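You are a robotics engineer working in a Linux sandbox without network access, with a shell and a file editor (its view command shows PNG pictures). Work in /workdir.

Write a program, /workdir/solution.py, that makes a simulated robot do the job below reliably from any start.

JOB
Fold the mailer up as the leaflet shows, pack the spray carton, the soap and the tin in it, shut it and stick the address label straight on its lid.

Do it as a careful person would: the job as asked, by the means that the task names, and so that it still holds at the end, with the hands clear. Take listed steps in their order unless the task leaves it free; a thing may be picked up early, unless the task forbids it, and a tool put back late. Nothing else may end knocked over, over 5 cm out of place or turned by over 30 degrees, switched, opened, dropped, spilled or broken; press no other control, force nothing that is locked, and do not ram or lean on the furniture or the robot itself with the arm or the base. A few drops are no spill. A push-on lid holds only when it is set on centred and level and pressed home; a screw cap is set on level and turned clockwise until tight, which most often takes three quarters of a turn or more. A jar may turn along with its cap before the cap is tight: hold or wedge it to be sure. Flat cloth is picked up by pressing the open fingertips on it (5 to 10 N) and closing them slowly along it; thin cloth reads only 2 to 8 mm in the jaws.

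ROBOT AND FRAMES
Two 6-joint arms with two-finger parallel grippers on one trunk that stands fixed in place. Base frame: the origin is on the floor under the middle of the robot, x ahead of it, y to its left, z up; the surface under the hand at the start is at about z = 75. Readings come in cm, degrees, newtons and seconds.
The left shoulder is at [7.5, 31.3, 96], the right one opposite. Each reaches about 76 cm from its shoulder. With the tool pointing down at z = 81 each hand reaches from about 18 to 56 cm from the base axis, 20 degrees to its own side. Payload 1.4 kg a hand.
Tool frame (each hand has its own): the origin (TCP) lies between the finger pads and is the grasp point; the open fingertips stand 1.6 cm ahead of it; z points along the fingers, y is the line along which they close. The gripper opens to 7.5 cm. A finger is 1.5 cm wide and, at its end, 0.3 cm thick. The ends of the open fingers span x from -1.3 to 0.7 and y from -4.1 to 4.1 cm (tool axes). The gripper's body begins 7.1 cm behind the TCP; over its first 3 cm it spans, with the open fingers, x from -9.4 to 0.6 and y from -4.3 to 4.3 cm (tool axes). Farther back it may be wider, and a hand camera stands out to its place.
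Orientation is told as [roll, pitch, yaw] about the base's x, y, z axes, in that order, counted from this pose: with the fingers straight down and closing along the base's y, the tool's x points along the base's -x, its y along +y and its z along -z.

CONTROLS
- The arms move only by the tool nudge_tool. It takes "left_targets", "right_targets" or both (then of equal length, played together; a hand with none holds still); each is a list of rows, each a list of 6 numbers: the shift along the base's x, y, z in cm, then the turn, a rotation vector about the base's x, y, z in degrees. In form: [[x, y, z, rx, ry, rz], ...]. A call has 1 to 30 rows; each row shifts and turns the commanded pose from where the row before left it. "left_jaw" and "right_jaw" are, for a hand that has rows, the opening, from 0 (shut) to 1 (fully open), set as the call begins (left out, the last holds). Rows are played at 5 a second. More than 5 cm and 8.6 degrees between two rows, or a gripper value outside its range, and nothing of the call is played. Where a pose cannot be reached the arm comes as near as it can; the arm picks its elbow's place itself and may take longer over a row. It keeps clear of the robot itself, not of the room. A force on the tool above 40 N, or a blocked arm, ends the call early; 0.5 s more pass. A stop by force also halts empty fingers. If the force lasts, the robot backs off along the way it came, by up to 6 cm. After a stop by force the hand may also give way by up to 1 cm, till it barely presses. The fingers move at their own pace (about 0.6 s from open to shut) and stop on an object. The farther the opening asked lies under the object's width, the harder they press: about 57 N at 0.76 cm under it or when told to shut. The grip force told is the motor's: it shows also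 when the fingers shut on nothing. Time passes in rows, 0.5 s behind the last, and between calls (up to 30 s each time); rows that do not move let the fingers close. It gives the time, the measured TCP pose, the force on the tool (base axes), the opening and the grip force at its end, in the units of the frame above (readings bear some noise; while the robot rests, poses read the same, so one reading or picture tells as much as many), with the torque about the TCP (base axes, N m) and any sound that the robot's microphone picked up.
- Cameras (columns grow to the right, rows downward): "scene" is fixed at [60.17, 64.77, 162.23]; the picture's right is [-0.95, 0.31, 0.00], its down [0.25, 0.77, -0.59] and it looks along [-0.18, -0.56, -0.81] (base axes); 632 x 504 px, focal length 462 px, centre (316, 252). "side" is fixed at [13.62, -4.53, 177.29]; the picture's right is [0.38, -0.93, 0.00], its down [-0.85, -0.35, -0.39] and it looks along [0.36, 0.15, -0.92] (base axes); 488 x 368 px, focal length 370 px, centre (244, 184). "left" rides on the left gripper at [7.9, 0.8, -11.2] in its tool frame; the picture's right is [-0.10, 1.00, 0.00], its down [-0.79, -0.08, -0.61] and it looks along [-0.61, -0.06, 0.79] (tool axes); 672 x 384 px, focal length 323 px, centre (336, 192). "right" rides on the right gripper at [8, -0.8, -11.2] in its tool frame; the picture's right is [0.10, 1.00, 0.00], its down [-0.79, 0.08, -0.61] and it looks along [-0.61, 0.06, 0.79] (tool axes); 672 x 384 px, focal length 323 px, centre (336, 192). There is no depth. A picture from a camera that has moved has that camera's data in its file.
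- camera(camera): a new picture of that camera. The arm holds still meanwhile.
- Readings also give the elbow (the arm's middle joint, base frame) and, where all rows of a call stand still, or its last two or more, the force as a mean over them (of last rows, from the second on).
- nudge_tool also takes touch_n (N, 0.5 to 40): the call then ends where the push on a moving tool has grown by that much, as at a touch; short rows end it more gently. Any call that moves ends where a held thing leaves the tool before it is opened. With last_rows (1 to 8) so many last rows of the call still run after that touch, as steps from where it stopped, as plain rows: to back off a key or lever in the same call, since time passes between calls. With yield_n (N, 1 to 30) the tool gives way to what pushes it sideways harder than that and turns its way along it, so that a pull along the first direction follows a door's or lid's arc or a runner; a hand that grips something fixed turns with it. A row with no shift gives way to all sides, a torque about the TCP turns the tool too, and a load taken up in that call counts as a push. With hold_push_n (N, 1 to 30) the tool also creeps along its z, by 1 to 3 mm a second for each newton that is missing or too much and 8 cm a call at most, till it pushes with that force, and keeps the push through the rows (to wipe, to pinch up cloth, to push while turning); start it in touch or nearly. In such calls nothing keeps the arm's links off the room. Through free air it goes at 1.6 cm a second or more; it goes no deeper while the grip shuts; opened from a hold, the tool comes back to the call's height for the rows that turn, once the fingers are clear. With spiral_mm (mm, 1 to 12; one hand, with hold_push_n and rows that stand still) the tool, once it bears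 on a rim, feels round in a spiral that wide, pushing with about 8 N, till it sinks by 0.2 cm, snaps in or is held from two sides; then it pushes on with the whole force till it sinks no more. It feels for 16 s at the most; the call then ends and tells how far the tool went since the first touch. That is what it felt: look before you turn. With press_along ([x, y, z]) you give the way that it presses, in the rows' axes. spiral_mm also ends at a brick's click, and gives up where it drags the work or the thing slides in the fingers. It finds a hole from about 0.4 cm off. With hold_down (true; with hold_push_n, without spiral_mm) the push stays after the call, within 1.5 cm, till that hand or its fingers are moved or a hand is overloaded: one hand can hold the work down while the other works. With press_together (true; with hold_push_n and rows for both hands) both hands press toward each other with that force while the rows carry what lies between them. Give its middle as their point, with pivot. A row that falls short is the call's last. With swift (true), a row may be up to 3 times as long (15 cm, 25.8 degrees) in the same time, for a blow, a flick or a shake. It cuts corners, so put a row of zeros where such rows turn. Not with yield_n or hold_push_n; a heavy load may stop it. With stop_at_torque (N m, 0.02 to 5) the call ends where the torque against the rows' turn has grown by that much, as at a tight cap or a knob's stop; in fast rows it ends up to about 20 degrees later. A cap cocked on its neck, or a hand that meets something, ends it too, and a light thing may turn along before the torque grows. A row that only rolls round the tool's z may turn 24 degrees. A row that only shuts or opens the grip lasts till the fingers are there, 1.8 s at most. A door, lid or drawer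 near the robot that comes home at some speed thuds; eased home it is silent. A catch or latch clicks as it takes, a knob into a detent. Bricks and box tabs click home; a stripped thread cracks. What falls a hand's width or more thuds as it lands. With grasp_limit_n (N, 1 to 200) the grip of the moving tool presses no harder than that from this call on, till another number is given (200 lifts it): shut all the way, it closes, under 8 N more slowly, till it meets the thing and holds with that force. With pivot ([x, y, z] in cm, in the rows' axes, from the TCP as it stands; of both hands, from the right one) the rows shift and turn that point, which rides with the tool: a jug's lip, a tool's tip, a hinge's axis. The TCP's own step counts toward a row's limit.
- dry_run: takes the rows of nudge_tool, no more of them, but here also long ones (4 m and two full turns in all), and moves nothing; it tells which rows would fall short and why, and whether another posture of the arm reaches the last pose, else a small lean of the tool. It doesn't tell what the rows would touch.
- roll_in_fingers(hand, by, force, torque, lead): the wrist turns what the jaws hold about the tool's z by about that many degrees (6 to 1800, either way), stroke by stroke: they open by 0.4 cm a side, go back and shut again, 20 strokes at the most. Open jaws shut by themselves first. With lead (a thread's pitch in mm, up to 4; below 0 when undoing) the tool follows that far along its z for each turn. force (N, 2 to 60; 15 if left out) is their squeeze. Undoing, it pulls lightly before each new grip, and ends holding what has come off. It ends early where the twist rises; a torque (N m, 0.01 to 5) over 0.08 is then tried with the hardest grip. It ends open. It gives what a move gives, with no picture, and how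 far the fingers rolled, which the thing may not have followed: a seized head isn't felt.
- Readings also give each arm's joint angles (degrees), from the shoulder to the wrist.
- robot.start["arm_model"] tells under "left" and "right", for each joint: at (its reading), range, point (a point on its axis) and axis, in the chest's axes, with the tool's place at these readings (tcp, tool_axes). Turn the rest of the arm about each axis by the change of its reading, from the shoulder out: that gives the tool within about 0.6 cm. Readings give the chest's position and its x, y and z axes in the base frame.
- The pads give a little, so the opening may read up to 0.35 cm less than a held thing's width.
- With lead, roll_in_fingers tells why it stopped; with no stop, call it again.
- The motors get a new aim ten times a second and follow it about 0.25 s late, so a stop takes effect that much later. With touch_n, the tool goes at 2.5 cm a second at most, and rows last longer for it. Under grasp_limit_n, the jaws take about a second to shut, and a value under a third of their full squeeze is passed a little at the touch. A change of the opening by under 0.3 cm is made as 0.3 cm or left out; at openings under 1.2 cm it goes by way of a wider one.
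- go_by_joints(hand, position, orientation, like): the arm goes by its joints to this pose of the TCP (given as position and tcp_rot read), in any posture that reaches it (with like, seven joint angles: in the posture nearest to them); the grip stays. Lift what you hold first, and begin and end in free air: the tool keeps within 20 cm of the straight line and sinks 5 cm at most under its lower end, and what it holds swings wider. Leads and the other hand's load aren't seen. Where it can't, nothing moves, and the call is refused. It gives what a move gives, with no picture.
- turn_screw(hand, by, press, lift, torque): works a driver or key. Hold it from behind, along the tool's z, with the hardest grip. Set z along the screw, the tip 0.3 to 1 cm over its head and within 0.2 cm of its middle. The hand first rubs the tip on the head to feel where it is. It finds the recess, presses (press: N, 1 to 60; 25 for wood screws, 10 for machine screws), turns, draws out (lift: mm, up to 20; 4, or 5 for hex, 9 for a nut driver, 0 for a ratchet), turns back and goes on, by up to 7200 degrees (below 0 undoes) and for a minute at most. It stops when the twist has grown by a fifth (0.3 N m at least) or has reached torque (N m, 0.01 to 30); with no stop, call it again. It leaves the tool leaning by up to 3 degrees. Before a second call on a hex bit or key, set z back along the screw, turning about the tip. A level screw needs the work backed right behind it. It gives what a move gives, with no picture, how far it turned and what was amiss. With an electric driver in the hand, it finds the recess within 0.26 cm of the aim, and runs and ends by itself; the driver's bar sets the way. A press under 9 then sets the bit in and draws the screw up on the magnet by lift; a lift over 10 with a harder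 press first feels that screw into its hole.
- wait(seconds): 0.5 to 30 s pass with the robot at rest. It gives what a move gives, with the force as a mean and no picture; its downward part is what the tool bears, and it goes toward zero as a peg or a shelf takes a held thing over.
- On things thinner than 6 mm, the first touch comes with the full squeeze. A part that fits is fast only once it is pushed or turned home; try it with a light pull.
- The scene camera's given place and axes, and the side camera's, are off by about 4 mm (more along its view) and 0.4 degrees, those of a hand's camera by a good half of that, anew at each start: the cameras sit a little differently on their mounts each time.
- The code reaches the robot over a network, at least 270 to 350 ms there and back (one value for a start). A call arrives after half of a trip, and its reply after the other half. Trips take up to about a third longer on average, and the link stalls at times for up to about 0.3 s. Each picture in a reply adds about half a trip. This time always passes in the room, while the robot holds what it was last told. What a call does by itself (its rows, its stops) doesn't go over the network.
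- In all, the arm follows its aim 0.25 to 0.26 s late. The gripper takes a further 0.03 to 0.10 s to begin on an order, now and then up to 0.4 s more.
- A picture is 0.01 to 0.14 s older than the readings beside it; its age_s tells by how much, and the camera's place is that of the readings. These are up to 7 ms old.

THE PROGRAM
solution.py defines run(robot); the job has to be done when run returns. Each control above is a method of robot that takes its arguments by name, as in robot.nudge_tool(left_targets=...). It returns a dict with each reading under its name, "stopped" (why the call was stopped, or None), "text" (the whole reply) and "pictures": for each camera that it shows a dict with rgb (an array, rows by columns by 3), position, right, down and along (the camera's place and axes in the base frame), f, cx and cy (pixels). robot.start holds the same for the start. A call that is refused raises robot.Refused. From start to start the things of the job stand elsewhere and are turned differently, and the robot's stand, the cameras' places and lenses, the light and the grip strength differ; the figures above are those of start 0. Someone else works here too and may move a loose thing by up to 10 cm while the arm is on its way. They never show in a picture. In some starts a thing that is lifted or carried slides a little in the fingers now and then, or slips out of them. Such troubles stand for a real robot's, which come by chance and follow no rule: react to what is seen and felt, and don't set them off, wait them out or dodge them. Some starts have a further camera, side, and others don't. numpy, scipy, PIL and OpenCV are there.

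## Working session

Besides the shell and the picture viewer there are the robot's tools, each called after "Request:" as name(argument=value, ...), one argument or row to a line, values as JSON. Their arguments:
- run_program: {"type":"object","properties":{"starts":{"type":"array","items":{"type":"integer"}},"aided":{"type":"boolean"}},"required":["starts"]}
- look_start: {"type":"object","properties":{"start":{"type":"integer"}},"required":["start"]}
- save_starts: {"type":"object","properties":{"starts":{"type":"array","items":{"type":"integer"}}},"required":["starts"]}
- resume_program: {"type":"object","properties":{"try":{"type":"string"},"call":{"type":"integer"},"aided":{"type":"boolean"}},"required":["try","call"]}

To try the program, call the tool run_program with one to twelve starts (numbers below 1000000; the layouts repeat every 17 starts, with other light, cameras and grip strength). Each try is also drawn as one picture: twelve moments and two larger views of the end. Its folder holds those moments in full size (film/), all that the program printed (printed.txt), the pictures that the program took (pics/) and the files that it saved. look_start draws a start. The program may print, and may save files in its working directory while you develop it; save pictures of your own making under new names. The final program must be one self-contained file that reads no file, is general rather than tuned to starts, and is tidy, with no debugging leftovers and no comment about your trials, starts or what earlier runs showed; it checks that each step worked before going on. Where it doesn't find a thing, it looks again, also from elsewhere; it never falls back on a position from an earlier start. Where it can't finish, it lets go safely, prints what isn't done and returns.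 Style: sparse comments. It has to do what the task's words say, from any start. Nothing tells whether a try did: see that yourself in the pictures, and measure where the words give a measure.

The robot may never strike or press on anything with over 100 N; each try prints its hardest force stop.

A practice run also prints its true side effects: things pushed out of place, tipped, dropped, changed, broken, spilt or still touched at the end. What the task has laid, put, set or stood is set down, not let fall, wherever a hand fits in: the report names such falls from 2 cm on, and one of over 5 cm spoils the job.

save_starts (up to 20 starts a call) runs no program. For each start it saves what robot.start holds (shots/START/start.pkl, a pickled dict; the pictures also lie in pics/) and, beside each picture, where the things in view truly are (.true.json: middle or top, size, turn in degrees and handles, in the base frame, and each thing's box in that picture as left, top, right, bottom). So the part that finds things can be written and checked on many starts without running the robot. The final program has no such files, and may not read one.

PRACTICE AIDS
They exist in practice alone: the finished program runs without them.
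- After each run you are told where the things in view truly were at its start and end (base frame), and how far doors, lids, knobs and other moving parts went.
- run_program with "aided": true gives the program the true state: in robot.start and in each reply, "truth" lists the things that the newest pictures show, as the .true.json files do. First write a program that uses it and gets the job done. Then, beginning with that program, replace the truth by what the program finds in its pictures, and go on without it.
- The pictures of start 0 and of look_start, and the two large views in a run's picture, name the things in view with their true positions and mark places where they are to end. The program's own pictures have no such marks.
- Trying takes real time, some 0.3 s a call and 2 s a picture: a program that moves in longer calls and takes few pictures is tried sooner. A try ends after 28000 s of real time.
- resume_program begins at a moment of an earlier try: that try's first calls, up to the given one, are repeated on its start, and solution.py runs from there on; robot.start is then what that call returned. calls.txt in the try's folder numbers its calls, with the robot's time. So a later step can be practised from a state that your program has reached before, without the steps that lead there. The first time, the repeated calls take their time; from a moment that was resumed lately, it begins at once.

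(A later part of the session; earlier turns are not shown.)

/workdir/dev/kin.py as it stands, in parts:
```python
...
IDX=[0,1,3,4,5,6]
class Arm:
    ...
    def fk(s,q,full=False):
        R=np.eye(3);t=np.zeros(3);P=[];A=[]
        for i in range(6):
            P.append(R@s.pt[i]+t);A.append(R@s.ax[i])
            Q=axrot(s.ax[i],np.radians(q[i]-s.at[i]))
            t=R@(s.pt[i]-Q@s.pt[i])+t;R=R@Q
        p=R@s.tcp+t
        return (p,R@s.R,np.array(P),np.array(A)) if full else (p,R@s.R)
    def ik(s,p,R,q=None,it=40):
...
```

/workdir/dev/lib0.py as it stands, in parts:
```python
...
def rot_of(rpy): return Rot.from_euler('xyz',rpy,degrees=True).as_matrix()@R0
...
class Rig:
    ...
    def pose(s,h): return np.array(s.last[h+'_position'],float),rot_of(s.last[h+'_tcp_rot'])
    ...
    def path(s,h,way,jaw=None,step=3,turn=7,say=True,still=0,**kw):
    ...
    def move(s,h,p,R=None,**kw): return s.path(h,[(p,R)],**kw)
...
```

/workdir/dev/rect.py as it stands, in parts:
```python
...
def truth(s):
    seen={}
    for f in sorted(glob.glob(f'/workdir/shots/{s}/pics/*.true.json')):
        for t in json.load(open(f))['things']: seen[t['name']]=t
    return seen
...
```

```bash
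cd /workdir; cat > dev/errmodel.py <<'EOF'
import sys; sys.path.insert(0,'/workdir/dev')
from calib import *
out=pickle.load(open('/tmp/cal.pkl','rb'))
np.set_printoptions(precision=2,suppress=True,linewidth=160)
for s in(8,16):
  st=pickle.load(open(f'/workdir/shots/{s}/start.pkl','rb'))
  L=[e for e in pickle.load(open(f'/workdir/runs/004_start{s}/log.pkl','rb')) if 'cam' in e]
  O=[o for o in out if o['s']==s]
  c=np.array(truth(s)['mailer']['centre'])
  D={'left':[],'right':[]}
  for e,o in zip(L,O):
    h=e['cam']
    if h not in D or o['n']<100: continue
    arm=Arm(st,h); q=np.array(e['r'][h+'_joint angles'])[IDX]
    p,R,P,A=arm.fk(q,True)
    qc,_=arm.ik(*e['cmd'][h],q)
    cp=np.array(e['pic']['position'])
    J=np.vstack([np.cross(A,cp-P).T,A.T])
    ms=[(P[1]+P[2])/2,(P[2]+P[3])/2,P[4],P[5]+R[:,2]*3]; m=[1.3,1.,.45,.8]; first=[1,2,4,5]
    tau=np.array([sum(np.cross(x-P[j],[0,0,-9.81*w])@A[j] for x,w,f in zip(ms,m,first) if f>=j)/100 for j in range(6)])
    D[h].append(dict(J=J,R=R,x=o['x'],tau=tau,dq=qc-q,cp=cp,tip=p+1.6*R[:,2],q=q))
  if s==8:
    for d in D['right'][:8]: print('cmd-read',d['dq'],'tau',d['tau'])
  for name in('off','off+sag','off+sag+lash','off+sag+lash+scale'):
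    def pred(z,d,k):
      z0=z[3+30*k:3+30*(k+1)]
      dq=z0[:6].copy()
      if 'sag' in name: dq+=z0[12:18]*d['tau']
      if 'lash' in name: dq+=z0[18:24]*np.tanh(d['dq']/.2)
      if 'scale' in name: dq+=z0[24:30]*(d['q']-[0,30,80,60,90,0])/100
      x=d['J']@np.radians(dq)
      x[:3]+=d['R']@z0[6:9]; x[3:]+=d['R']@np.radians(z0[9:12])
      w=np.radians([0,0,z[2]]); x[:3]+=np.r_[z[:2],0]+np.cross(w,d['cp']-c); x[3:]+=w
      return x
    def res(z,show=False):
      r=[]
      for k,h in enumerate(D):
        for d in D[h]:
          e=d['x']-pred(z,d,k); r.append(np.r_[e[:3]+np.cross(e[3:],d['tip']-d['cp']),np.degrees(e[3:])*.3])
      r=np.array(r)
      if show: return r
      return np.r_[r.ravel(),z[:3]*[2,2,.3],z[3:]*np.tile([.05]*6+[.5]*3+[.4]*3+[.05]*18,2)]
    z=least_squares(res,np.zeros(63),loss='soft_l1',f_scale=.1).x
    r=res(z,True); print(s,name,'tip rms',r[:,:3].std(0),'deg',r[:,3:].std(0)/.3,'mailer',z[:3])
    if name=='off+sag+lash':
      for k in range(2): print('   ',*z[3+30*k:3+30*(k+1)].reshape(5,6)[:4])
  for h in D: print(h,'raw tip err',np.mean([d['x'][:3]+np.cross(d['x'][3:],d['tip']-d['cp']) for d in D[h]],0),np.std([d['x'][:3]+np.cross(d['x'][3:],d['tip']-d['cp']) for d in D[h]],0))
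EOF
python3 dev/errmodel.py
```

```text
cmd-read [ 0.4   0.78 -0.86 -0.3  -0.34 -0.16] tau [0.   5.99 4.11 0.37 0.08 0.  ]
cmd-read [ 0.13  0.76 -0.61  0.1   0.29  0.64] tau [ 0.    9.64  4.71  0.41  0.   -0.  ]
cmd-read [ 0.1  -0.2   0.12 -0.48  0.26 -0.22] tau [ 0.    6.14  4.28  0.43 -0.1   0.  ]
cmd-read [ 0.25  1.28 -1.37  0.79 -0.45  0.37] tau [ 0.    9.42  4.21 -0.11  0.06 -0.  ]
cmd-read [-0.36 -0.69  0.95 -0.88 -0.42  0.54] tau [0.   6.32 4.07 0.13 0.08 0.  ]
cmd-read [ 0.21 -0.36  0.39 -0.74  0.46 -0.49] tau [ 0.    5.71  4.2   0.15 -0.09  0.  ]
cmd-read [ 0.11  1.04 -0.59 -0.08 -0.56 -0.5 ] tau [0.   9.25 4.52 0.19 0.12 0.  ]
cmd-read [-0.35 -0.35  0.07 -0.19 -0.47  0.37] tau [0.   9.07 4.74 0.47 0.13 0.  ]
8 off tip rms [0.12 0.2  0.08] deg [0.21 0.17 0.25] mailer [ 0.02 -0.    0.03]
8 off+sag tip rms [0.11 0.2  0.08] deg [0.21 0.16 0.25] mailer [0.02 0.   0.06]
8 off+sag+lash tip rms [0.1  0.17 0.08] deg [0.21 0.14 0.2 ] mailer [0.01 0.01 0.01]
    [-0.8  -0.04  0.97 -0.53 -1.78  1.59] [-0.11 -0.   -0.13  0.05 -0.14 -0.02] [-0.   -0.   -0.01  0.35  0.73  0.  ] [-0.22  0.05 -0.08 -0.15 -0.05  0.01]
    [ 0.43  0.5  -0.57 -0.08  1.4  -1.19] [ 0.06  0.    0.02 -0.05 -0.04 -0.02] [ 0.    0.    0.09  0.11 -0.66  0.  ] [-0.24 -0.09 -0.1  -0.03 -0.21 -0.07]
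8 off+sag+lash+scale tip rms [0.09 0.13 0.07] deg [0.21 0.14 0.23] mailer [-0.01 -0.    0.  ]
left raw tip err [-0.4  -0.03 -0.18] [0.18 0.22 0.1 ]
right raw tip err [ 0.11 -0.17 -0.28] [0.17 0.21 0.14]
16 off tip rms [0.21 0.17 0.1 ] deg [0.24 0.19 0.26] mailer [ 0.12  0.05 -0.29]
16 off+sag tip rms [0.19 0.16 0.08] deg [0.27 0.2  0.27] mailer [ 0.12  0.02 -0.36]
16 off+sag+lash tip rms [0.18 0.12 0.08] deg [0.27 0.2  0.24] mailer [ 0.07  0.03 -0.42]
    [ 0.83 -0.69 -0.06 -0.89  1.99 -0.76] [-0.19  0.   -0.08 -0.08 -0.34  0.01] [ 0.    0.05  0.12  0.72  0.92 -0.  ] [-0.17 -0.04 -0.07 -0.    0.15  0.09]
    [ 1.25  1.89 -2.85  0.99  3.37 -2.88] [-0.26  0.01 -0.01  0.02  0.22 -0.03] [ 0.   -0.07  0.29  0.22 -0.05  0.  ] [-0.26 -0.08 -0.05  0.05 -0.07 -0.09]
16 off+sag+lash+scale tip rms [0.12 0.1  0.08] deg [0.27 0.18 0.3 ] mailer [-0.01  0.01 -0.41]
left raw tip err [ 0.4  -0.06  0.15] [0.16 0.19 0.11]
right raw tip err [ 0.48  0.02 -0.2 ] [0.28 0.21 0.2 ]
```

```bash
cd /workdir; cat > /tmp/f.py <<'EOF'
import sys; sys.path.insert(0,'/workdir/dev')
from rect import *; from kin import *
np.set_printoptions(precision=2,suppress=True,linewidth=160)
for s in(8,16):
  st=pickle.load(open(f'/workdir/shots/{s}/start.pkl','rb'))
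  L=[e for e in pickle.load(open(f'/workdir/runs/004_start{s}/log.pkl','rb')) if 'h' in e]
  for h in('right','left'):
    arm=Arm(st,h); E=[e for e in L if e['h']==h]; prev=None
    for i,e in enumerate(E):
      q=np.array(e['r'][h+'_joint angles'])[IDX]; qc,_=arm.ik(*e['cmd'],q); qr,_=arm.ik(np.array(e['r'][h+'_position']),rot_of(e['r'][h+'_tcp_rot']),q)
      if i in(18,20,22,24,28,29): print(s,h[0],i,'moved',q-prev,'lag',qc-qr,'q',q)
      prev=q
EOF
python3 /tmp/f.py
```

```text
8 r 18 moved [-0.2  3.3  1.8 -5.9  0.  -0.2] lag [-0.3   1.7  -0.73 -0.11 -0.47 -0.2 ] q [ 43.5  45.2  84.8  49.1  90.4 -16.6]
8 r 20 moved [ 0.   0.4  0.  -0.4  0.   0. ] lag [-0.28  1.51 -0.45 -0.23 -0.38 -0.18] q [ 43.4  46.   84.9  48.3  90.4 -16.6]
8 r 22 moved [ 0.   0.2  0.3 -0.5  0.   0. ] lag [-0.28  1.58 -0.64 -0.2  -0.4  -0.18] q [ 43.4  46.6  85.3  47.3  90.4 -16.6]
8 r 24 moved [ 0.1  0.5  0.  -0.4  0.   0. ] lag [-0.33  1.45 -0.34 -0.37 -0.41 -0.23] q [ 43.5  47.4  85.3  46.5  90.4 -16.6]
8 r 28 moved [ 0.   0.   0.  -0.1  0.   0. ] lag [-0.26  2.04 -0.2  -1.09 -0.4  -0.26] q [ 43.4  48.2  85.7  45.3  90.4 -16.6]
8 r 29 moved [ 0.  -0.6 -0.6  3.6  0.   0. ] lag [-0.27 -0.65 -1.16  0.25 -0.35 -0.18] q [ 43.4  47.6  85.1  48.9  90.4 -16.6]
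8 l 18 moved [ 0.1  3.5  1.9 -5.6  0.   0. ] lag [-0.38  1.59 -0.85  0.36  0.14 -0.88] q [ 41.4  42.3  90.4  46.2  89.8 -18.2]
8 l 20 moved [ 0.   0.5  0.  -0.5  0.   0. ] lag [-0.3   1.56 -0.86  0.49  0.18 -0.81] q [ 41.3  43.1  90.6  45.2  89.8 -18.2]
8 l 22 moved [ 0.   0.3  0.2 -0.6  0.   0. ] lag [-0.34  1.6  -1.06  0.55  0.14 -0.84] q [ 41.3  43.7  91.1  44.   89.9 -18.2]
8 l 24 moved [-0.1  0.6  0.  -0.5  0.   0. ] lag [-0.39  1.43 -0.86  0.52  0.14 -0.89] q [ 41.3  44.6  91.2  43.1  89.9 -18.2]
8 l 28 moved [0. 0. 0. 0. 0. 0.] lag [-0.31  2.54 -0.54 -0.79  0.18 -0.81] q [ 41.3  45.   91.3  42.5  89.9 -18.2]
8 l 29 moved [ 0.  -1.2 -0.1  3.   0.   0. ] lag [-0.31  0.06 -1.74  1.09  0.14 -0.81] q [ 41.3  43.8  91.2  45.5  89.9 -18.2]
16 r 18 moved [ 0.1  1.8  3.4 -5.3  0.   0. ] lag [ 0.33  1.98 -1.44  0.42  0.29 -0.07] q [ 48.6  61.6  53.5  63.9  89.7 -11.1]
16 r 20 moved [ 0.   0.2  0.3 -0.4  0.   0. ] lag [ 0.25  1.86 -1.17  0.15  0.27 -0.06] q [ 48.6  62.1  53.9  63.1  89.7 -11.1]
16 r 22 moved [ 0.   0.2  0.5 -0.5  0.   0. ] lag [ 0.28  2.04 -1.66  0.48  0.27 -0.03] q [ 48.6  62.4  54.8  61.9  89.7 -11.1]
16 r 24 moved [ 0.   0.4  0.1 -0.4  0.   0. ] lag [ 0.32  1.78 -1.25  0.09  0.33  0.01] q [ 48.6  63.2  54.9  61.3  89.7 -11.1]
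16 r 28 moved [ 0.   0.1  0.  -0.1  0.   0. ] lag [ 0.25  2.34 -1.25 -0.14  0.29 -0.05] q [ 48.6  63.9  55.2  60.   89.7 -11.1]
16 r 29 moved [ 0.  -0.3 -0.2  2.8  0.   0. ] lag [ 0.25 -0.11 -2.78  1.4   0.32  0.05] q [ 48.6  63.6  55.   62.8  89.7 -11.1]
16 l 18 moved [ 0.   2.6  2.8 -6.1  0.   0.1] lag [-0.14  1.45 -1.03  0.24 -0.19 -0.04] q [ 30.9  35.6 103.   40.7  90.2 -29.2]
16 l 20 moved [-0.1  0.5  0.1 -0.5  0.   0. ] lag [-0.2   1.25 -0.81  0.36 -0.23 -0.11] q [ 30.9  36.6 103.1  39.6  90.2 -29.2]
16 l 22 moved [ 0.1  0.3  0.1 -0.5  0.   0. ] lag [-0.16  1.25 -0.73  0.29 -0.23 -0.06] q [ 31.   37.3 103.3  38.5  90.2 -29.2]
16 l 24 moved [ 0.   0.1  0.1 -0.5  0.   0.1] lag [-0.19  1.27 -0.53  0.07 -0.23 -0.09] q [ 31.   38.1 103.4  37.7  90.2 -29.1]
16 l 28 moved [0. 0. 0. 0. 0. 0.] lag [-0.19  2.37 -0.58 -0.97 -0.23 -0.09] q [ 31.   38.7 103.7  36.8  90.2 -29.1]
16 l 29 moved [-0.1 -1.1  0.   3.2  0.  -0.1] lag [-0.16 -0.49 -1.85  1.1  -0.23 -0.07] q [ 30.9  37.6 103.7  40.   90.2 -29.2]
```

```bash
cd /workdir; cat > dev/e3.py <<'EOF'
import sys; sys.path.insert(0,'/workdir/dev')
from lib0 import *
from kin import Arm,IDX
np.set_printoptions(precision=2,suppress=True,linewidth=160)
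def run(robot):
    g=Rig(robot); h='right'; arm=Arm(robot.start,h)
    f=open('o.txt','w')
    def lag():
        q=np.array(g.last[h+'_joint angles'])[IDX]; qc,_=arm.ik(*g.cmd[h],q); qr,_=arm.ik(*g.pose(h),q); return qc-qr
    for q0 in(np.array([20,40,80,55,90,0.]),np.array([10,58,40,70,90,0.])):
        g.move(h,*arm.fk(q0),say=False); print('at',g.cmd[h][0],lag(),file=f)
        g.last=robot.wait(seconds=3); print('wait',lag(),file=f)
        for j in range(6):
            o=[]
            for d,step in((3,.5),(4,.5),(5,.5),(0,.5),(-3,.5),(-4,.5),(-5,.5),(0,5)):
                q=q0.copy();q[j]+=d
                g.move(h,*arm.fk(q),step=step,turn=step*2,say=False); o.append(lag()[j])
            print(j,np.array(o),lag(),file=f)
    f.close()
EOF
cp dev/e3.py solution.py
```

```text
(no output)
```

Request:
run_program(
  starts=[2],
  aided=true,
)

```text
start 2: the program ran to its end; ended at 156 s after 100 calls; force stops 0; side effects: none; picture: runs/005_start2/film.png
truly, at the start (base frame, cm): mailer middle [38.0, 6.1, 75.1], turned -101.0 degrees; spray carton middle [40.7, 38.9, 75.9], turned 129.0 degrees; mailer inside top [38.3, 6.0, 75.3], turned -101.0 degrees; soap middle [42.1, -21.2, 75.8], turned -112.0 degrees; tin middle [61.6, 26.3, 75.8], turned -54.0 degrees; address label middle [57.0, -27.7, 82.5], turned -73.0 degrees; mailer left front ear middle [31.5, 19.6, 75.1], turned to -0.0 degrees (shut 90.0, open 0.0); mailer left outer wall middle [40.5, 19.2, 75.1], turned to -0.0 degrees (shut 90.0, open 0.0); mailer left wall top middle [41.2, 22.9, 75.1], turned to 0.0 degrees (shut 90.0, open 0.0); mailer left inner wall middle [42.0, 26.5, 75.1], turned to 0.0 degrees (shut 90.0, open 0.0); mailer front wall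 middle [29.0, 7.8, 75.1], turned to 0.0 degrees (shut 90.0, open 0.0); mailer left back ear middle [49.1, 16.2, 75.1], turned to 0.0 degrees (shut 90.0, open 0.0); mailer back wall middle [46.9, 4.3, 75.1], turned to -0.0 degrees (shut 90.0, open 0.0); mailer left lid wing middle [57.8, 13.7, 75.1], turned to 0.0 degrees (shut 90.0, open 0.0); mailer right front ear middle [26.8, -4.0, 75.1], turned to -0.0 degrees (shut 90.0, open 0.0); mailer right outer wall middle [35.4, -6.9, 75.1], turned to -0.0 degrees (shut 90.0, open 0.0)
truly, at the end (base frame, cm): mailer middle [38.0, 6.1, 75.1], turned -101.0 degrees; spray carton middle [40.7, 38.9, 75.9], turned 129.0 degrees; mailer inside top [38.3, 6.0, 75.3], turned -101.0 degrees; soap middle [42.1, -21.2, 75.8], turned -112.0 degrees; tin middle [61.6, 26.3, 75.8], turned -54.0 degrees; address label middle [57.0, -27.7, 82.5], turned -73.0 degrees; label feeder middle [61.1, -26.5, 78.7], turned -73.0 degrees; mailer right lid wing middle [53.5, -8.4, 75.1], turned to 0.0 degrees (shut 90.0, open 0.0); mailer right back ear middle [44.4, -7.4, 75.1], turned to 0.0 degrees (shut 90.0, open 0.0); mailer left front ear middle [31.5, 19.6, 75.1], turned to -0.0 degrees (shut 90.0, open 0.0); mailer left outer wall middle [40.5, 19.2, 75.1], turned to -0.0 degrees (shut 90.0, open 0.0); mailer left wall top middle [41.2, 22.9, 75.1], turned to 0.0 degrees (shut 90.0, open 0.0); mailer left inner wall middle [42.0, 26.5, 75.1], turned to 0.0 degrees (shut 90.0, open 0.0); mailer front wall middle [29.0, 7.8, 75.1], turned to 0.0 degrees (shut 90.0, open 0.0); mailer right inner wall middle [34.0, -14.3, 75.1], turned to 0.0 degrees (shut 90.0, open 0.0); mailer left back ear middle [49.1, 16.2, 75.1], turned to 0.0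 degrees (shut 90.0, open 0.0)
truly, parts that move: mailer left front ear turns from 90 (shut) to 0 (open) degrees: -0 at the start, -0 to -0 on the way, -0 at the end; mailer left outer wall turns from 90 (shut) to 0 (open) degrees: -0 at the start, -0 to -0 on the way, -0 at the end; mailer left wall top turns from 90 (shut) to 0 (open) degrees: 0 at the start, 0 to 0 on the way, 0 at the end; mailer left inner wall turns from 90 (shut) to 0 (open) degrees: 0 at the start, 0 to 0 on the way, 0 at the end; mailer front wall turns from 90 (shut) to 0 (open) degrees: 0 at the start, 0 to 0 on the way, 0 at the end; mailer left back ear turns from 90 (shut) to 0 (open) degrees: 0 at the start, 0 to 0 on the way, 0 at the end; mailer back wall turns from 90 (shut) to 0 (open) degrees: -0 at the start, -0 to -0 on the way, -0 at the end; mailer left lid wing turns from 90 (shut) to 0 (open) degrees: 0 at the start, 0 to 0 on the way, 0 at the end
```

```bash
cd /workdir; cat runs/005*/o.txt
```

```text
at [ 44.43 -16.02  84.83] [ 0.25  0.85 -0.94  0.67  0.32  0.15]
wait [ 0.21  0.84 -0.87  0.71  0.31  0.11]
0 [ 0.18  0.33  0.32 -0.44 -0.46 -0.33 -0.44  0.14] [ 0.14  0.24  0.17 -0.01  0.09 -0.15]
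1 [ 1.08  0.68  0.61 -1.1  -1.42 -1.49 -1.28  0.3 ] [ 0.01  0.3  -0.1   0.29  0.08 -0.19]
2 [ 0.88  0.61  0.91  0.02  0.33  0.38 -0.03  0.41] [-0.1  -0.29  0.41 -0.51  0.   -0.  ]
3 [ 0.55  0.59  0.28 -0.24 -0.6  -1.1  -0.63 -0.12] [ 0.05 -0.35  0.37 -0.12  0.09 -0.15]
4 [ 0.28  0.49  0.39 -0.5  -0.51 -0.1  -0.5   0.39] [-0.06 -0.3   0.15 -0.25  0.39 -0.05]
5 [ 0.36  0.32  0.47 -0.62 -0.51 -0.55 -0.25  0.25] [-0.05 -0.34  0.61 -0.57  0.02  0.25]
at [ 55.41 -21.3   88.09] [-0.16  0.28  0.64  0.39  0.    0.43]
wait [-0.13  0.04  0.77 -0.2  -0.02  0.36]
0 [ 0.15  0.1  -0.04 -0.57 -0.41 -0.52 -0.51 -0.05] [-0.05 -0.36  1.27 -0.58 -0.05 -0.24]
1 [ 0.47  0.59  0.34 -1.94 -2.8  -2.49 -2.03  0.32] [-0.03  0.32  1.17 -0.37  0.07 -0.12]
2 [1.92 1.54 0.95 0.73 0.34 0.9  1.64 2.31] [-0.02 -1.86  2.31 -1.07  0.08 -0.12]
3 [ 0.47  0.78  2.05 -1.22 -1.23 -0.66 -0.87 -0.04] [-0.25 -0.83  0.59 -0.04 -0.15 -0.24]
4 [ 0.46  0.37  0.36 -0.35 -0.63 -0.54 -0.75  0.24] [-0.31 -0.47  0.76 -0.27  0.24 -0.3 ]
5 [ 0.18 -0.06  0.19 -0.55 -0.56 -0.48 -0.58  0.27] [-0.33 -0.73  1.2  -0.34 -0.04  0.27]
```

```bash
cd /workdir; cat > dev/lib1.py <<'EOF'
import numpy as np, pickle, cv2, re
from scipy.spatial.transform import Rotation as Rot
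np.set_printoptions(precision=2,suppress=True,linewidth=160)
R0=np.diag([-1.,1,-1]); IDX=[0,1,3,4,5,6]; TIP=np.array([.1,0,1.6]); TABLE=75.
def rot_of(rpy): return Rot.from_euler('xyz',rpy,degrees=True).as_matrix()@R0
def spin(a,deg):
    t=np.radians(deg); K=np.array([[0,-a[2],a[1]],[a[2],0,-a[0]],[-a[1],a[0],0]])
    return np.eye(3)+np.sin(t)*K+(1-np.cos(t))*K@K
def rz(a): return spin((0,0,1),a)
def rotvec(R): return Rot.from_matrix(R).as_rotvec(degrees=True)
def rotmat(v): return Rot.from_rotvec(v,degrees=True).as_matrix()
def tool(yaw,du=0,dv=0):
    "fingers down, turned by yaw, then leaned so that the tip points du / dv degrees toward +u / +v"
    return rotmat([dv,-du,0])@rz(yaw)@R0
class Arm:
    def __init__(s,st,h,model=None):
        m=(model or st['arm_model'])[h]; c=np.array(st['chest position']); s.h=h
        s.at=np.array(m['at'])[IDX]; s.rng=np.array(m['range'])[IDX]
        s.pt=np.array(m['point'])[IDX]+c; s.ax=np.array(m['axis'])[IDX]; s.ax/=np.linalg.norm(s.ax,axis=1)[:,None]
        s.tcp=np.array(m['tcp'])+c; s.R=Rot.from_matrix(np.array(m['tool_axes']).T).as_matrix()
        s.cmd=s.read(st); s.q=s.ik(*s.cmd,np.array(st[h+'_joint angles'])[IDX])[0]; s.lag=np.zeros(6); s.des=s.cmd
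        s.off=np.zeros(6); s.slip=np.zeros(3)
    def read(s,r): return np.array(r[s.h+'_position'],float),rot_of(r[s.h+'_tcp_rot'])
    def fk(s,q,full=False):
        R=np.eye(3);t=np.zeros(3);P=[];A=[]
        for i in range(6):
            P.append(R@s.pt[i]+t);A.append(R@s.ax[i])
            Q=spin(s.ax[i],q[i]-s.at[i])
            t=R@(s.pt[i]-Q@s.pt[i])+t;R=R@Q
        p=R@s.tcp+t
        return (p,R@s.R,np.array(P),np.array(A)) if full else (p,R@s.R)
    def ik(s,p,R,q,it=40):
        q=np.array(q,float)
        for _ in range(it):
            p0,Ra,P,A=s.fk(q,True)
            e=np.r_[p-p0,15*np.radians(rotvec(R@Ra.T))]
            if np.linalg.norm(e)<.005:break
            J=np.vstack([np.cross(A,p0-P).T,15*A.T])
            d=np.degrees(np.linalg.solve(J.T@J+.3*np.eye(6),J.T@e))
            q=np.clip(q+d*min(1,25/np.abs(d).max()),s.rng[:,0]+3,s.rng[:,1]-3)
        return q,np.linalg.norm(e)
    def band(s,q):
        P=s.fk(q,True)[2]
        return np.array([.36,.45+.016*np.linalg.norm((P[3]-P[1])[:2]),.38,.5,.42,.42])
    def plan(s,way,step,turn):
        out=[]; p0,Ra=s.des; tip0=p0+Ra@TIP
        for tip,R in way:
            rv=rotvec(R@Ra.T); n=int(max(np.linalg.norm(tip-tip0)/step,np.linalg.norm(rv)/turn))+1
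            for k in range(1,n+1):
                Q=rotmat(rv*k/n)@Ra; out.append((tip0+(tip-tip0)*k/n-Q@TIP,Q))
            tip0,Ra=tip,R
        return out
    def row(s,des):
        q,e=s.ik(*des,s.q+s.off); q=q-s.off
        if e>.3: print('UNREACHABLE',s.h,des[0],round(e,1),q)
        b=s.band(q); s.lag=np.clip(s.lag+10*(q-s.q),-b,b); s.q=q; s.des=des
        p,R=s.fk(q+s.lag); p=p+s.slip
        d=np.r_[p-s.cmd[0],rotvec(R@s.cmd[1].T)]
        d/=max(1,np.linalg.norm(d[:3])/4.9,np.linalg.norm(d[3:])/8.5)
        s.cmd=(s.cmd[0]+d[:3],rotmat(d[3:])@s.cmd[1])
        return [float(x) for x in d]
    def true(s,r):
        q=s.ik(*s.read(r),s.q)[0]; p,R=s.fk(q+s.off); return p+R@TIP,R
class Rig:
    def __init__(s,robot):
        s.robot=robot; s.last=robot.start; s.log=[]; s.f=open('o.txt','w')
        model=robot.start.get('arm_model') or pickle.load(open('/workdir/shots/0/start.pkl','rb'))['arm_model']
        s.arm={h:Arm(robot.start,h,model) for h in('left','right')}; s.c=np.zeros(3); s.B=np.eye(3); s.n=0
    def say(s,*a): print(*a,file=s.f); s.f.flush()
    def frame(s,c,ang): s.c=np.array([c[0],c[1],TABLE]); s.B=rz(ang)
    def tip(s,h): return s.B.T@(s.arm[h].true(s.last)[0]-s.c)
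    def aim(s,h): a=s.arm[h]; return s.B.T@(a.des[0]+a.des[1]@TIP-s.c),s.B.T@a.des[1]
    def play(s,ways,jaw=None,step=2.5,turn=6,still=0,say=True,free=False,**kw):
        plans={}
        for h,way in ways.items():
            W=[];R=s.aim(h)[1]
            for w in way:
                if isinstance(w,tuple) and len(w)==2: w,R=w[0],(R if w[1] is None else w[1])
                W.append((s.c+s.B@np.array(w,float),s.B@R))
            plans[h]=s.arm[h].plan(W,step,turn)
        n=max(map(len,plans.values()))+still
        for i in range(0,n,30):
            k={h+'_targets':[s.arm[h].row(P[min(j,len(P)-1)]) for j in range(i,min(n,i+30))] for h,P in plans.items()}
            if jaw is not None:k.update({h+'_jaw':jaw for h in plans})
            r=s.last=s.robot.nudge_tool(**k,**kw); s.n+=1
            extra=[l for l in r['text'].split('\n') if l.split(':')[0] not in r and 'joints allow' not in l and not l.startswith('truth')]
            if extra or r['stopped'] or r.get('sound'): s.say('   !!',r['stopped'],extra,r.get('sound'))
            if r['stopped'] or 'out of reach' in r['text']:
                for h in plans:
                    a=s.arm[h]; a.cmd=a.read(r); a.q=a.ik(*a.cmd,a.q)[0]; a.des=a.fk(a.q+a.off); a.lag*=0; a.slip*=0
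                break
        for h in plans:
            a=s.arm[h]; e=s.aim(h)[0]-s.tip(h)
            if say: s.say(f"#{s.n} {r['t']:.0f}s",h[0],'aim',s.aim(h)[0],'err',-e,'F',s.B.T@r[h+'_wrist_force'],'gap',r[h+'_finger_gap'])
            if free: a.slip+=.5*(s.B@e)
        return r
    def go(s,h,*way,**kw): return s.play({h:way},**kw)
    def by(s,h,d,**kw): return s.go(h,s.aim(h)[0]+d,**kw)
    def look(s,c,ang=True):
        r=s.robot.camera(camera=c); p=r['pictures'][c]; s.n+=1
        s.log.append(dict(cam=c,pic=p,truth=r.get('truth'),r={k:v for k,v in s.last.items() if k!='pictures'}))
        if ang and r.get('truth'):
            short=lambda n:''.join(w[0] for w in n.split()[1:-1])+n.split()[-1][:2]
            s.say(f'   pic{s.n+1}',c,' '.join(f"{short(t['name'])}={t['now']:.0f}" for t in sorted(r['truth'],key=lambda t:t['name']) if 'now' in t and (abs(t['now'])>.6)),*[(t['centre'],t['yaw'],t['tilt']) for t in r['truth'] if t['name']=='mailer'])
        return p
    def save(s): pickle.dump(s.log,open('log.pkl','wb'))
def arc(c,r,a0,a1,n=None):
    n=n or int(abs(a1-a0)/10)+1
    return [(c+r*np.cos(np.radians(a)),r*np.sin(np.radians(a))) for a in np.linspace(a0,a1,n+1)]
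EOF
cat > dev/e4.py <<'EOF'
import sys; sys.path.insert(0,'/workdir/dev')
from lib1 import *
def run(robot):
    g=Rig(robot); T={t['name']:t for t in robot.start['truth']}
    g.frame(T['mailer']['centre'],T['mailer']['yaw']+90)
    g.play({'left':[((0,6,10),tool(-45,0,-15))],'right':[((0,-26,10),tool(0,0,20))]},jaw=0,free=True)
    g.go('left',(0,5,2),step=1.5,free=True); g.go('left',(0,5,-1),step=.7)
    g.go('right',(0,-26,2),step=1.5,free=True); g.go('right',(0,-25.5,1),step=.5,free=True); g.go('right',(0,-25.5,-.3),step=.4)
    g.look('right')
    g.go('right',(0,-23.2,-.3),step=.4); g.look('right')
    g.go('right',(0,-23.2,1),step=.4); g.look('right')
    g.go('right',(0,-22.9,3),step=.4); g.look('right'); g.look('scene')
    g.go('right',((0,-21.8,5.5),tool(0,0,35)),step=.5); g.look('right')
    g.go('right',((0,-19,6),tool(0,0,45)),step=.5); g.look('right'); g.look('scene')
    g.go('right',(0,-14,5),step=.7); g.look('right'); g.look('scene')
    g.go('right',(0,-10.2,5.5),step=.7); g.look('right'); g.look('scene')
    g.go('right',(0,-20,8),step=1); g.look('right'); g.look('scene')
    g.save()
EOF
cp dev/e4.py solution.py
```

```text
(no output)
```

Request:
run_program(
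  starts=[16],
  aided=true,
)

```text
start 16: the program ran to its end; ended at 39 s after 28 calls; force stops 0; side effects: order box is still touched; picture: runs/006_start16/film.png
truly, at the start (base frame, cm): mailer middle [36.9, 9.1, 75.1], turned -91.0 degrees; spray carton middle [30.1, 49.3, 75.9], turned 126.0 degrees; mailer inside top [37.3, 9.0, 75.3], turned -91.0 degrees; soap middle [45.5, -19.0, 75.8], turned -72.0 degrees; tin middle [46.0, 37.8, 75.8], turned 163.0 degrees; address label middle [56.8, -15.0, 82.5], turned -106.0 degrees; mailer right front ear middle [27.9, -2.9, 75.1], turned to -0.0 degrees (shut 90.0, open 0.0); mailer right outer wall middle [36.8, -4.2, 75.1], turned to -0.0 degrees (shut 90.0, open 0.0); mailer right wall top middle [36.8, -8.0, 75.1], turned to 0.0 degrees (shut 90.0, open 0.0); mailer right inner wall middle [36.7, -11.8, 75.1], turned to 0.0 degrees (shut 90.0, open 0.0); mailer front wall middle [27.9, 9.1, 75.1], turned to 0.0 degrees (shut 90.0, open 0.0); mailer left front ear middle [28.1, 21.1, 75.1], turned to -0.0 degrees (shut 90.0, open 0.0); mailer right back ear middle [45.8, -3.0, 75.1], turned to 0.0 degrees (shut 90.0, open 0.0); mailer left wall top middle [37.1, 26.1, 75.1], turned to 0.0 degrees (shut 90.0, open 0.0); mailer left outer wall middle [37.0, 22.4, 75.1], turned to -0.0 degrees (shut 90.0, open 0.0); mailer left inner wall middle [37.1, 29.9, 75.1], turned to 0.0 degrees (shut 90.0, open 0.0)
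truly, at the end (base frame, cm): mailer middle [36.9, 9.0, 75.1], turned -91.0 degrees; spray carton middle [30.1, 49.3, 75.9], turned 126.0 degrees; mailer inside top [37.3, 9.0, 75.3], turned -91.0 degrees; soap middle [45.5, -19.0, 75.8], turned -72.0 degrees; tin middle [46.0, 37.8, 75.8], turned 163.0 degrees; address label middle [56.8, -15.0, 82.5], turned -106.0 degrees; mailer left outer wall middle [37.1, 22.3, 75.1], turned to 0.0 degrees (shut 90.0, open 0.0); mailer right inner wall middle [36.7, -11.8, 75.1], turned to -0.0 degrees (shut 90.0, open 0.0); mailer right wall top middle [36.8, -8.0, 75.1], turned to -0.0 degrees (shut 90.0, open 0.0); mailer back wall middle [46.0, 9.0, 75.1], turned to 0.0 degrees (shut 90.0, open 0.0); mailer left back ear middle [46.0, 21.0, 75.1], turned to 0.0 degrees (shut 90.0, open 0.0); mailer front wall middle [27.9, 9.1, 75.1], turned to 0.0 degrees (shut 90.0, open 0.0); mailer left front ear middle [28.1, 21.1, 75.2], turned to 0.0 degrees (shut 90.0, open 0.0); mailer right outer wall middle [36.8, -4.3, 75.1], turned to -0.0 degrees (shut 90.0, open 0.0); mailer left wall top middle [37.1, 26.1, 75.2], turned to -0.0 degrees (shut 90.0, open 0.0); mailer right back ear middle [45.8, -3.0, 75.2], turned to -0.0 degrees (shut 90.0, open 0.0)
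truly, parts that move: mailer right front ear turns from 90 (shut) to 0 (open) degrees: -0 at the start, -0 to -0 on the way, 0 at the end; mailer right outer wall turns from 90 (shut) to 0 (open) degrees: -0 at the start, -0 to -0 on the way, -0 at the end; mailer right wall top turns from 90 (shut) to 0 (open) degrees: 0 at the start, 0 to 0 on the way, -0 at the end; mailer right inner wall turns from 90 (shut) to 0 (open) degrees: 0 at the start, 0 to 0 on the way, -0 at the end; mailer front wall turns from 90 (shut) to 0 (open) degrees: 0 at the start, 0 to 0 on the way, 0 at the end; mailer left front ear turns from 90 (shut) to 0 (open) degrees: -0 at the start, -0 to -0 on the way, 0 at the end; mailer right back ear turns from 90 (shut) to 0 (open) degrees: 0 at the start, 0 to 0 on the way, -0 at the end; mailer left wall top turns from 90 (shut) to 0 (open) degrees: 0 at the start, 0 to 0 on the way, -0 at the end
```

```bash
cd /workdir; cat runs/006*/o.txt; python3 dev/mont.py last 4 .7 right
```

```text
#1 3s l aim [ 0.  6. 10.] err [-0.05 -0.03 -0.31] F [-2.42  1.16  1.6 ] gap 0.0
#1 3s r aim [ -0. -26.  10.] err [ 0.19 -0.05 -0.29] F [-2.91  0.35  0.2 ] gap 0.0
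#2 5s l aim [-0.  5.  2.] err [-0.04  0.09 -0.11] F [ 0.89  0.42 -0.1 ] gap 0.0
#3 7s l aim [-0.  5. -1.] err [-0.04 -0.04  1.29] F [-0.02  0.9   9.8 ] gap 0.0
#4 9s r aim [ -0. -26.   2.] err [-0.21 -0.07 -0.21] F [-0.51  0.69  1.7 ] gap 0.0
#5 10s r aim [ -0.  -25.5   1. ] err [-0.36  0.06 -0.05] F [-0.88 -1.12  1.3 ] gap 0.0
#6 12s r aim [ -0.  -25.5  -0.3] err [-0.3   0.08  0.65] F [-2.18 -0.94  5.9 ] gap 0.0
   pic8 right  ([36.9, 9.1, 75.1], -91.0, 0)
#8 15s r aim [ -0.  -23.2  -0.3] err [-0.36 -1.99  0.6 ] F [-3.56 -7.86  7.9 ] gap 0.0
   pic10 right  ([36.9, 9.1, 75.1], -91.0, 0)
#10 17s r aim [ -0.  -23.2   1. ] err [ 0.   -0.47  0.22] F [ 0.01 -0.8  -1.4 ] gap 0.0
   pic12 right  ([36.9, 9.0, 75.1], -91.0, 0)
#12 20s r aim [ -0.  -22.9   3. ] err [ 0.13 -0.34  0.19] F [-1.37 -1.52 -2.1 ] gap 0.0
   pic14 right  ([36.9, 9.0, 75.1], -91.0, 0)
   pic15 scene  ([36.9, 9.0, 75.1], -91.0, 0)
#15 23s r aim [  0.  -21.8   5.5] err [0.3  0.03 0.5 ] F [ 3.87  1.57 -1.9 ] gap 0.0
   pic17 right  ([36.9, 9.0, 75.1], -91.0, 0)
#17 26s r aim [  0. -19.   6.] err [-0.11  0.04  0.2 ] F [ 0.93 -1.48  0.5 ] gap 0.0
   pic19 right  ([36.9, 9.0, 75.1], -91.0, 0)
   pic20 scene  ([36.9, 9.0, 75.1], -91.0, 0)
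#20 30s r aim [ -0. -14.   5.] err [-0.1   0.06  0.13] F [-1.78 -1.03  1.2 ] gap 0.0
   pic22 right  ([36.9, 9.0, 75.1], -91.0, 0)
   pic23 scene  ([36.9, 9.0, 75.1], -91.0, 0)
#23 33s r aim [  0.  -10.2   5.5] err [-0.14 -0.09 -0.07] F [-3.27 -1.76  1.1 ] gap 0.0
   pic25 right  ([36.9, 9.0, 75.1], -91.0, 0)
   pic26 scene  ([36.9, 9.0, 75.1], -91.0, 0)
#26 38s r aim [ -0. -20.   8.] err [ 0.21 -0.14  0.43] F [-2.3  -0.04 -1.4 ] gap 0.0
   pic28 right  ([36.9, 9.0, 75.1], -91.0, 0)
   pic29 scene  ([36.9, 9.0, 75.1], -91.0, 0)
/workdir/runs/006_start16 9
```

View /tmp/m.png

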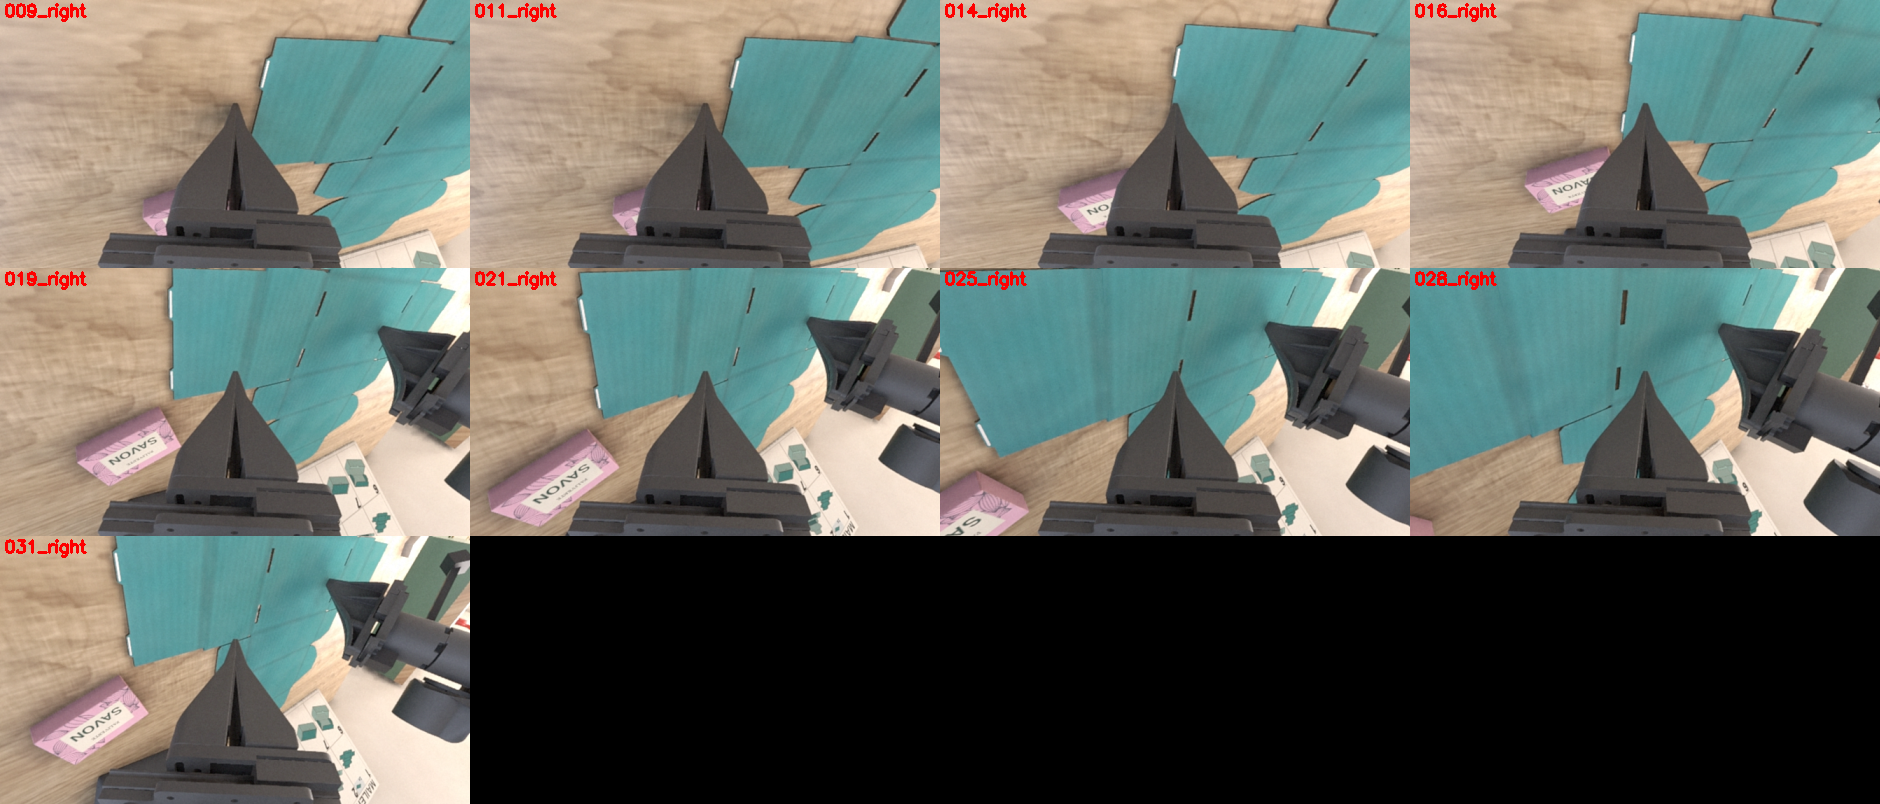

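```bash
cd /workdir; cat > dev/e4.py <<'EOF'
import sys; sys.path.insert(0,'/workdir/dev')
from lib1 import *
def run(robot):
    g=Rig(robot); T={t['name']:t for t in robot.start['truth']}
    g.frame(T['mailer']['centre'],T['mailer']['yaw']+90)
    g.play({'left':[((0,6,10),tool(-45,0,-15))],'right':[((0,-26,10),tool(0,0,20))]},jaw=0,free=True,say=False)
    g.go('left',(0,5,2),step=1.5,free=True,say=False); g.go('left',(0,5,-1.5),step=.7)
    for tilt in(5,25,45):
        g.say('TILT',tilt)
        g.go('right',((0,-25,2),tool(0,0,tilt)),step=1.5,free=True,say=False); g.go('right',(0,-24.7,1),step=.5,free=True,say=False); g.go('right',(0,-24.7,-.3),step=.4)
        z=g.tip('right')[2]
        a=g.arm['right']; lag=a.lag.copy()
        g.go('right',(0,-24.7,z-.15),step=.4)
        g.go('right',(0,-22,z-.15),step=.4); g.look('right')
        g.go('right',(0,-22,z+1),step=.3); g.look('right')
        g.go('right',(0,-22,z+2.5),step=.3); g.look('right')
        g.go('right',(0,-27,z+2.5),step=1); g.look('right')
    g.save()
EOF
cp dev/e4.py solution.py
```

```text
(no output)
```

Request:
run_program(
  starts=[16],
  aided=true,
)

```text
start 16: the program ran to its end; ended at 58 s after 39 calls; force stops 0; side effects: order box is still touched; picture: runs/007_start16/film.png
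truly, at the start (base frame, cm): mailer middle [36.9, 9.1, 75.1], turned -91.0 degrees; spray carton middle [30.1, 49.3, 75.9], turned 126.0 degrees; mailer inside top [37.3, 9.0, 75.3], turned -91.0 degrees; soap middle [45.5, -19.0, 75.8], turned -72.0 degrees; tin middle [46.0, 37.8, 75.8], turned 163.0 degrees; address label middle [56.8, -15.0, 82.5], turned -106.0 degrees; mailer right front ear middle [27.9, -2.9, 75.1], turned to -0.0 degrees (shut 90.0, open 0.0); mailer right outer wall middle [36.8, -4.2, 75.1], turned to -0.0 degrees (shut 90.0, open 0.0); mailer right wall top middle [36.8, -8.0, 75.1], turned to 0.0 degrees (shut 90.0, open 0.0); mailer right inner wall middle [36.7, -11.8, 75.1], turned to 0.0 degrees (shut 90.0, open 0.0); mailer front wall middle [27.9, 9.1, 75.1], turned to 0.0 degrees (shut 90.0, open 0.0); mailer left front ear middle [28.1, 21.1, 75.1], turned to -0.0 degrees (shut 90.0, open 0.0); mailer right back ear middle [45.8, -3.0, 75.1], turned to 0.0 degrees (shut 90.0, open 0.0); mailer left wall top middle [37.1, 26.1, 75.1], turned to 0.0 degrees (shut 90.0, open 0.0); mailer left outer wall middle [37.0, 22.4, 75.1], turned to -0.0 degrees (shut 90.0, open 0.0); mailer left inner wall middle [37.1, 29.9, 75.1], turned to 0.0 degrees (shut 90.0, open 0.0)
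truly, at the end (base frame, cm): mailer middle [36.9, 9.1, 75.1], turned -91.0 degrees; spray carton middle [30.1, 49.3, 75.9], turned 126.0 degrees; mailer inside top [37.3, 9.1, 75.3], turned -91.0 degrees; soap middle [45.5, -19.0, 75.8], turned -72.0 degrees; tin middle [46.0, 37.8, 75.8], turned 163.0 degrees; address label middle [56.8, -15.0, 82.5], turned -106.0 degrees; mailer right inner wall middle [36.8, -11.7, 75.3], turned to 1.0 degrees (shut 90.0, open 0.0); mailer left outer wall middle [37.1, 22.4, 75.2], turned to 0.0 degrees (shut 90.0, open 0.0); mailer back wall middle [46.1, 9.0, 75.1], turned to 0.0 degrees (shut 90.0, open 0.0); mailer left back ear middle [46.0, 21.0, 75.2], turned to 0.0 degrees (shut 90.0, open 0.0); mailer front wall middle [27.9, 9.2, 75.2], turned to 0.0 degrees (shut 90.0, open 0.0); mailer left front ear middle [28.1, 21.2, 75.2], turned to 0.0 degrees (shut 90.0, open 0.0); mailer right wall top middle [36.8, -8.0, 75.2], turned to 1.0 degrees (shut 90.0, open 0.0); mailer left wall top middle [37.1, 26.2, 75.2], turned to -0.0 degrees (shut 90.0, open 0.0); mailer right outer wall middle [36.8, -4.2, 75.1], turned to -0.0 degrees (shut 90.0, open 0.0); mailer left inner wall middle [37.1, 29.9, 75.2], turned to -0.0 degrees (shut 90.0, open 0.0)
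truly, parts that move: mailer right front ear turns from 90 (shut) to 0 (open) degrees: -0 at the start, -0 to -0 on the way, 0 at the end; mailer right outer wall turns from 90 (shut) to 0 (open) degrees: -0 at the start, -0 to 6.3 on the way, -0 at the end; mailer right wall top turns from 90 (shut) to 0 (open) degrees: 0 at the start, -0.1 to 4.6 on the way, 1 at the end; mailer right inner wall turns from 90 (shut) to 0 (open) degrees: 0 at the start, 0 to 4.2 on the way, 1 at the end; mailer front wall turns from 90 (shut) to 0 (open) degrees: 0 at the start, 0 to 0 on the way, 0 at the end; mailer left front ear turns from 90 (shut) to 0 (open) degrees: -0 at the start, -0 to -0 on the way, 0 at the end; mailer right back ear turns from 90 (shut) to 0 (open) degrees: 0 at the start, 0 to 0 on the way, -0 at the end; mailer left wall top turns from 90 (shut) to 0 (open) degrees: 0 at the start, 0 to 0 on the way, -0 at the end
```

```bash
cd /workdir; cat runs/007*/o.txt; python3 dev/mont.py last 4 .7 right
```

```text
#3 7s l aim [-0.   5.  -1.5] err [-0.07 -0.03  1.79] F [-2.04  2.36 12.  ] gap 0.0
TILT 5
#6 13s r aim [  0.  -24.7  -0.3] err [-0.06  0.1   0.34] F [-1.29 -0.52  4.1 ] gap 0.0
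#7 14s r aim [  0.   -24.7   -0.11] err [-0.11  0.01  0.29] F [ 2.19  0.84 -2.  ] gap 0.0
#8 16s r aim [  0.   -22.    -0.11] err [-0.25 -1.8   0.15] F [-3.29 -6.06  1.8 ] gap 0.0
   pic10 right  ([36.9, 9.0, 75.1], -91.0, 0)
#10 18s r aim [  0.   -22.     1.04] err [-0.2  -1.73  0.18] F [-0.14 -3.7  -1.8 ] gap 0.0
   pic12 right riwa=2 rowa=2 rwto=2 ([36.9, 9.0, 75.1], -91.0, 0)
#12 21s r aim [  0.   -22.     2.54] err [-0.2  -1.48  0.25] F [ 0.45 -2.79 -1.7 ] gap 0.0
   pic14 right riwa=4 rowa=6 rwto=5 ([36.9, 9.1, 75.1], -91.0, 0)
#14 24s r aim [  0.   -27.     2.54] err [0.28 0.01 0.57] F [ 4.06  2.47 -1.7 ] gap 0.0
   pic16 right  ([36.9, 9.0, 75.1], -91.0, 0)
TILT 25
#18 29s r aim [  0.  -24.7  -0.3] err [-0.04  0.04  0.76] F [-1.35 -2.62  6.5 ] gap 0.0
#19 30s r aim [  0.   -24.7    0.31] err [-0.17  0.04  0.34] F [ 2.42 -0.96 -2.6 ] gap 0.0
#20 33s r aim [  0.   -22.     0.31] err [ 0.02 -1.82  0.15] F [-3.65 -8.47  6.7 ] gap 0.0
   pic22 right  ([36.9, 9.0, 75.1], -91.0, 0)
#22 35s r aim [  0.   -22.     1.46] err [ 0.04 -1.76 -0.41] F [ 0.19 -5.3  -1.3 ] gap 0.0
   pic24 right rowa=2 rwto=1 ([36.9, 9.0, 75.1], -91.0, 0)
#24 38s r aim [  0.   -22.     2.96] err [ 0.03 -1.61 -0.34] F [ 1.17 -3.98 -2.2 ] gap 0.0
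   pic26 right riwa=4 rowa=4 rwto=4 ([36.9, 9.0, 75.1], -91.0, 0)
#26 40s r aim [  0.   -27.     2.96] err [ 0.11 -0.05  0.43] F [ 3.38  0.96 -0.4 ] gap 0.0
   pic28 right  ([36.9, 9.0, 75.1], -91.0, 0)
TILT 45
#30 46s r aim [  0.  -24.7  -0.3] err [-0.1   0.13  1.12] F [-2.74 -3.65  7.5 ] gap 0.0
#31 48s r aim [  0.   -24.7    0.67] err [0.03 0.23 0.56] F [ 3.22 -1.24 -2.3 ] gap 0.0
#32 50s r aim [  0.   -22.     0.67] err [-0.06 -1.87  0.32] F [  1.7  -11.57   5.4 ] gap 0.0
   pic34 right  ([36.9, 9.1, 75.1], -91.0, 0)
#34 52s r aim [  0.   -22.     1.82] err [-0.06 -1.89 -0.76] F [-0.36 -8.01 -1.9 ] gap 0.0
   pic36 right  ([36.9, 9.1, 75.1], -91.0, 0)
#36 55s r aim [  0.   -22.     3.32] err [ 0.18 -0.19 -0.08] F [-0.3  -0.21 -3.3 ] gap 0.0
   pic38 right riwa=1 rwto=1 ([36.9, 9.1, 75.1], -91.0, 0)
#38 57s r aim [  0.   -27.     3.32] err [-0.11 -0.03  0.03] F [-1.72  0.97  0.5 ] gap 0.0
   pic40 right riwa=1 rwto=1 ([36.9, 9.1, 75.1], -91.0, 0)
/workdir/runs/007_start16 12
```

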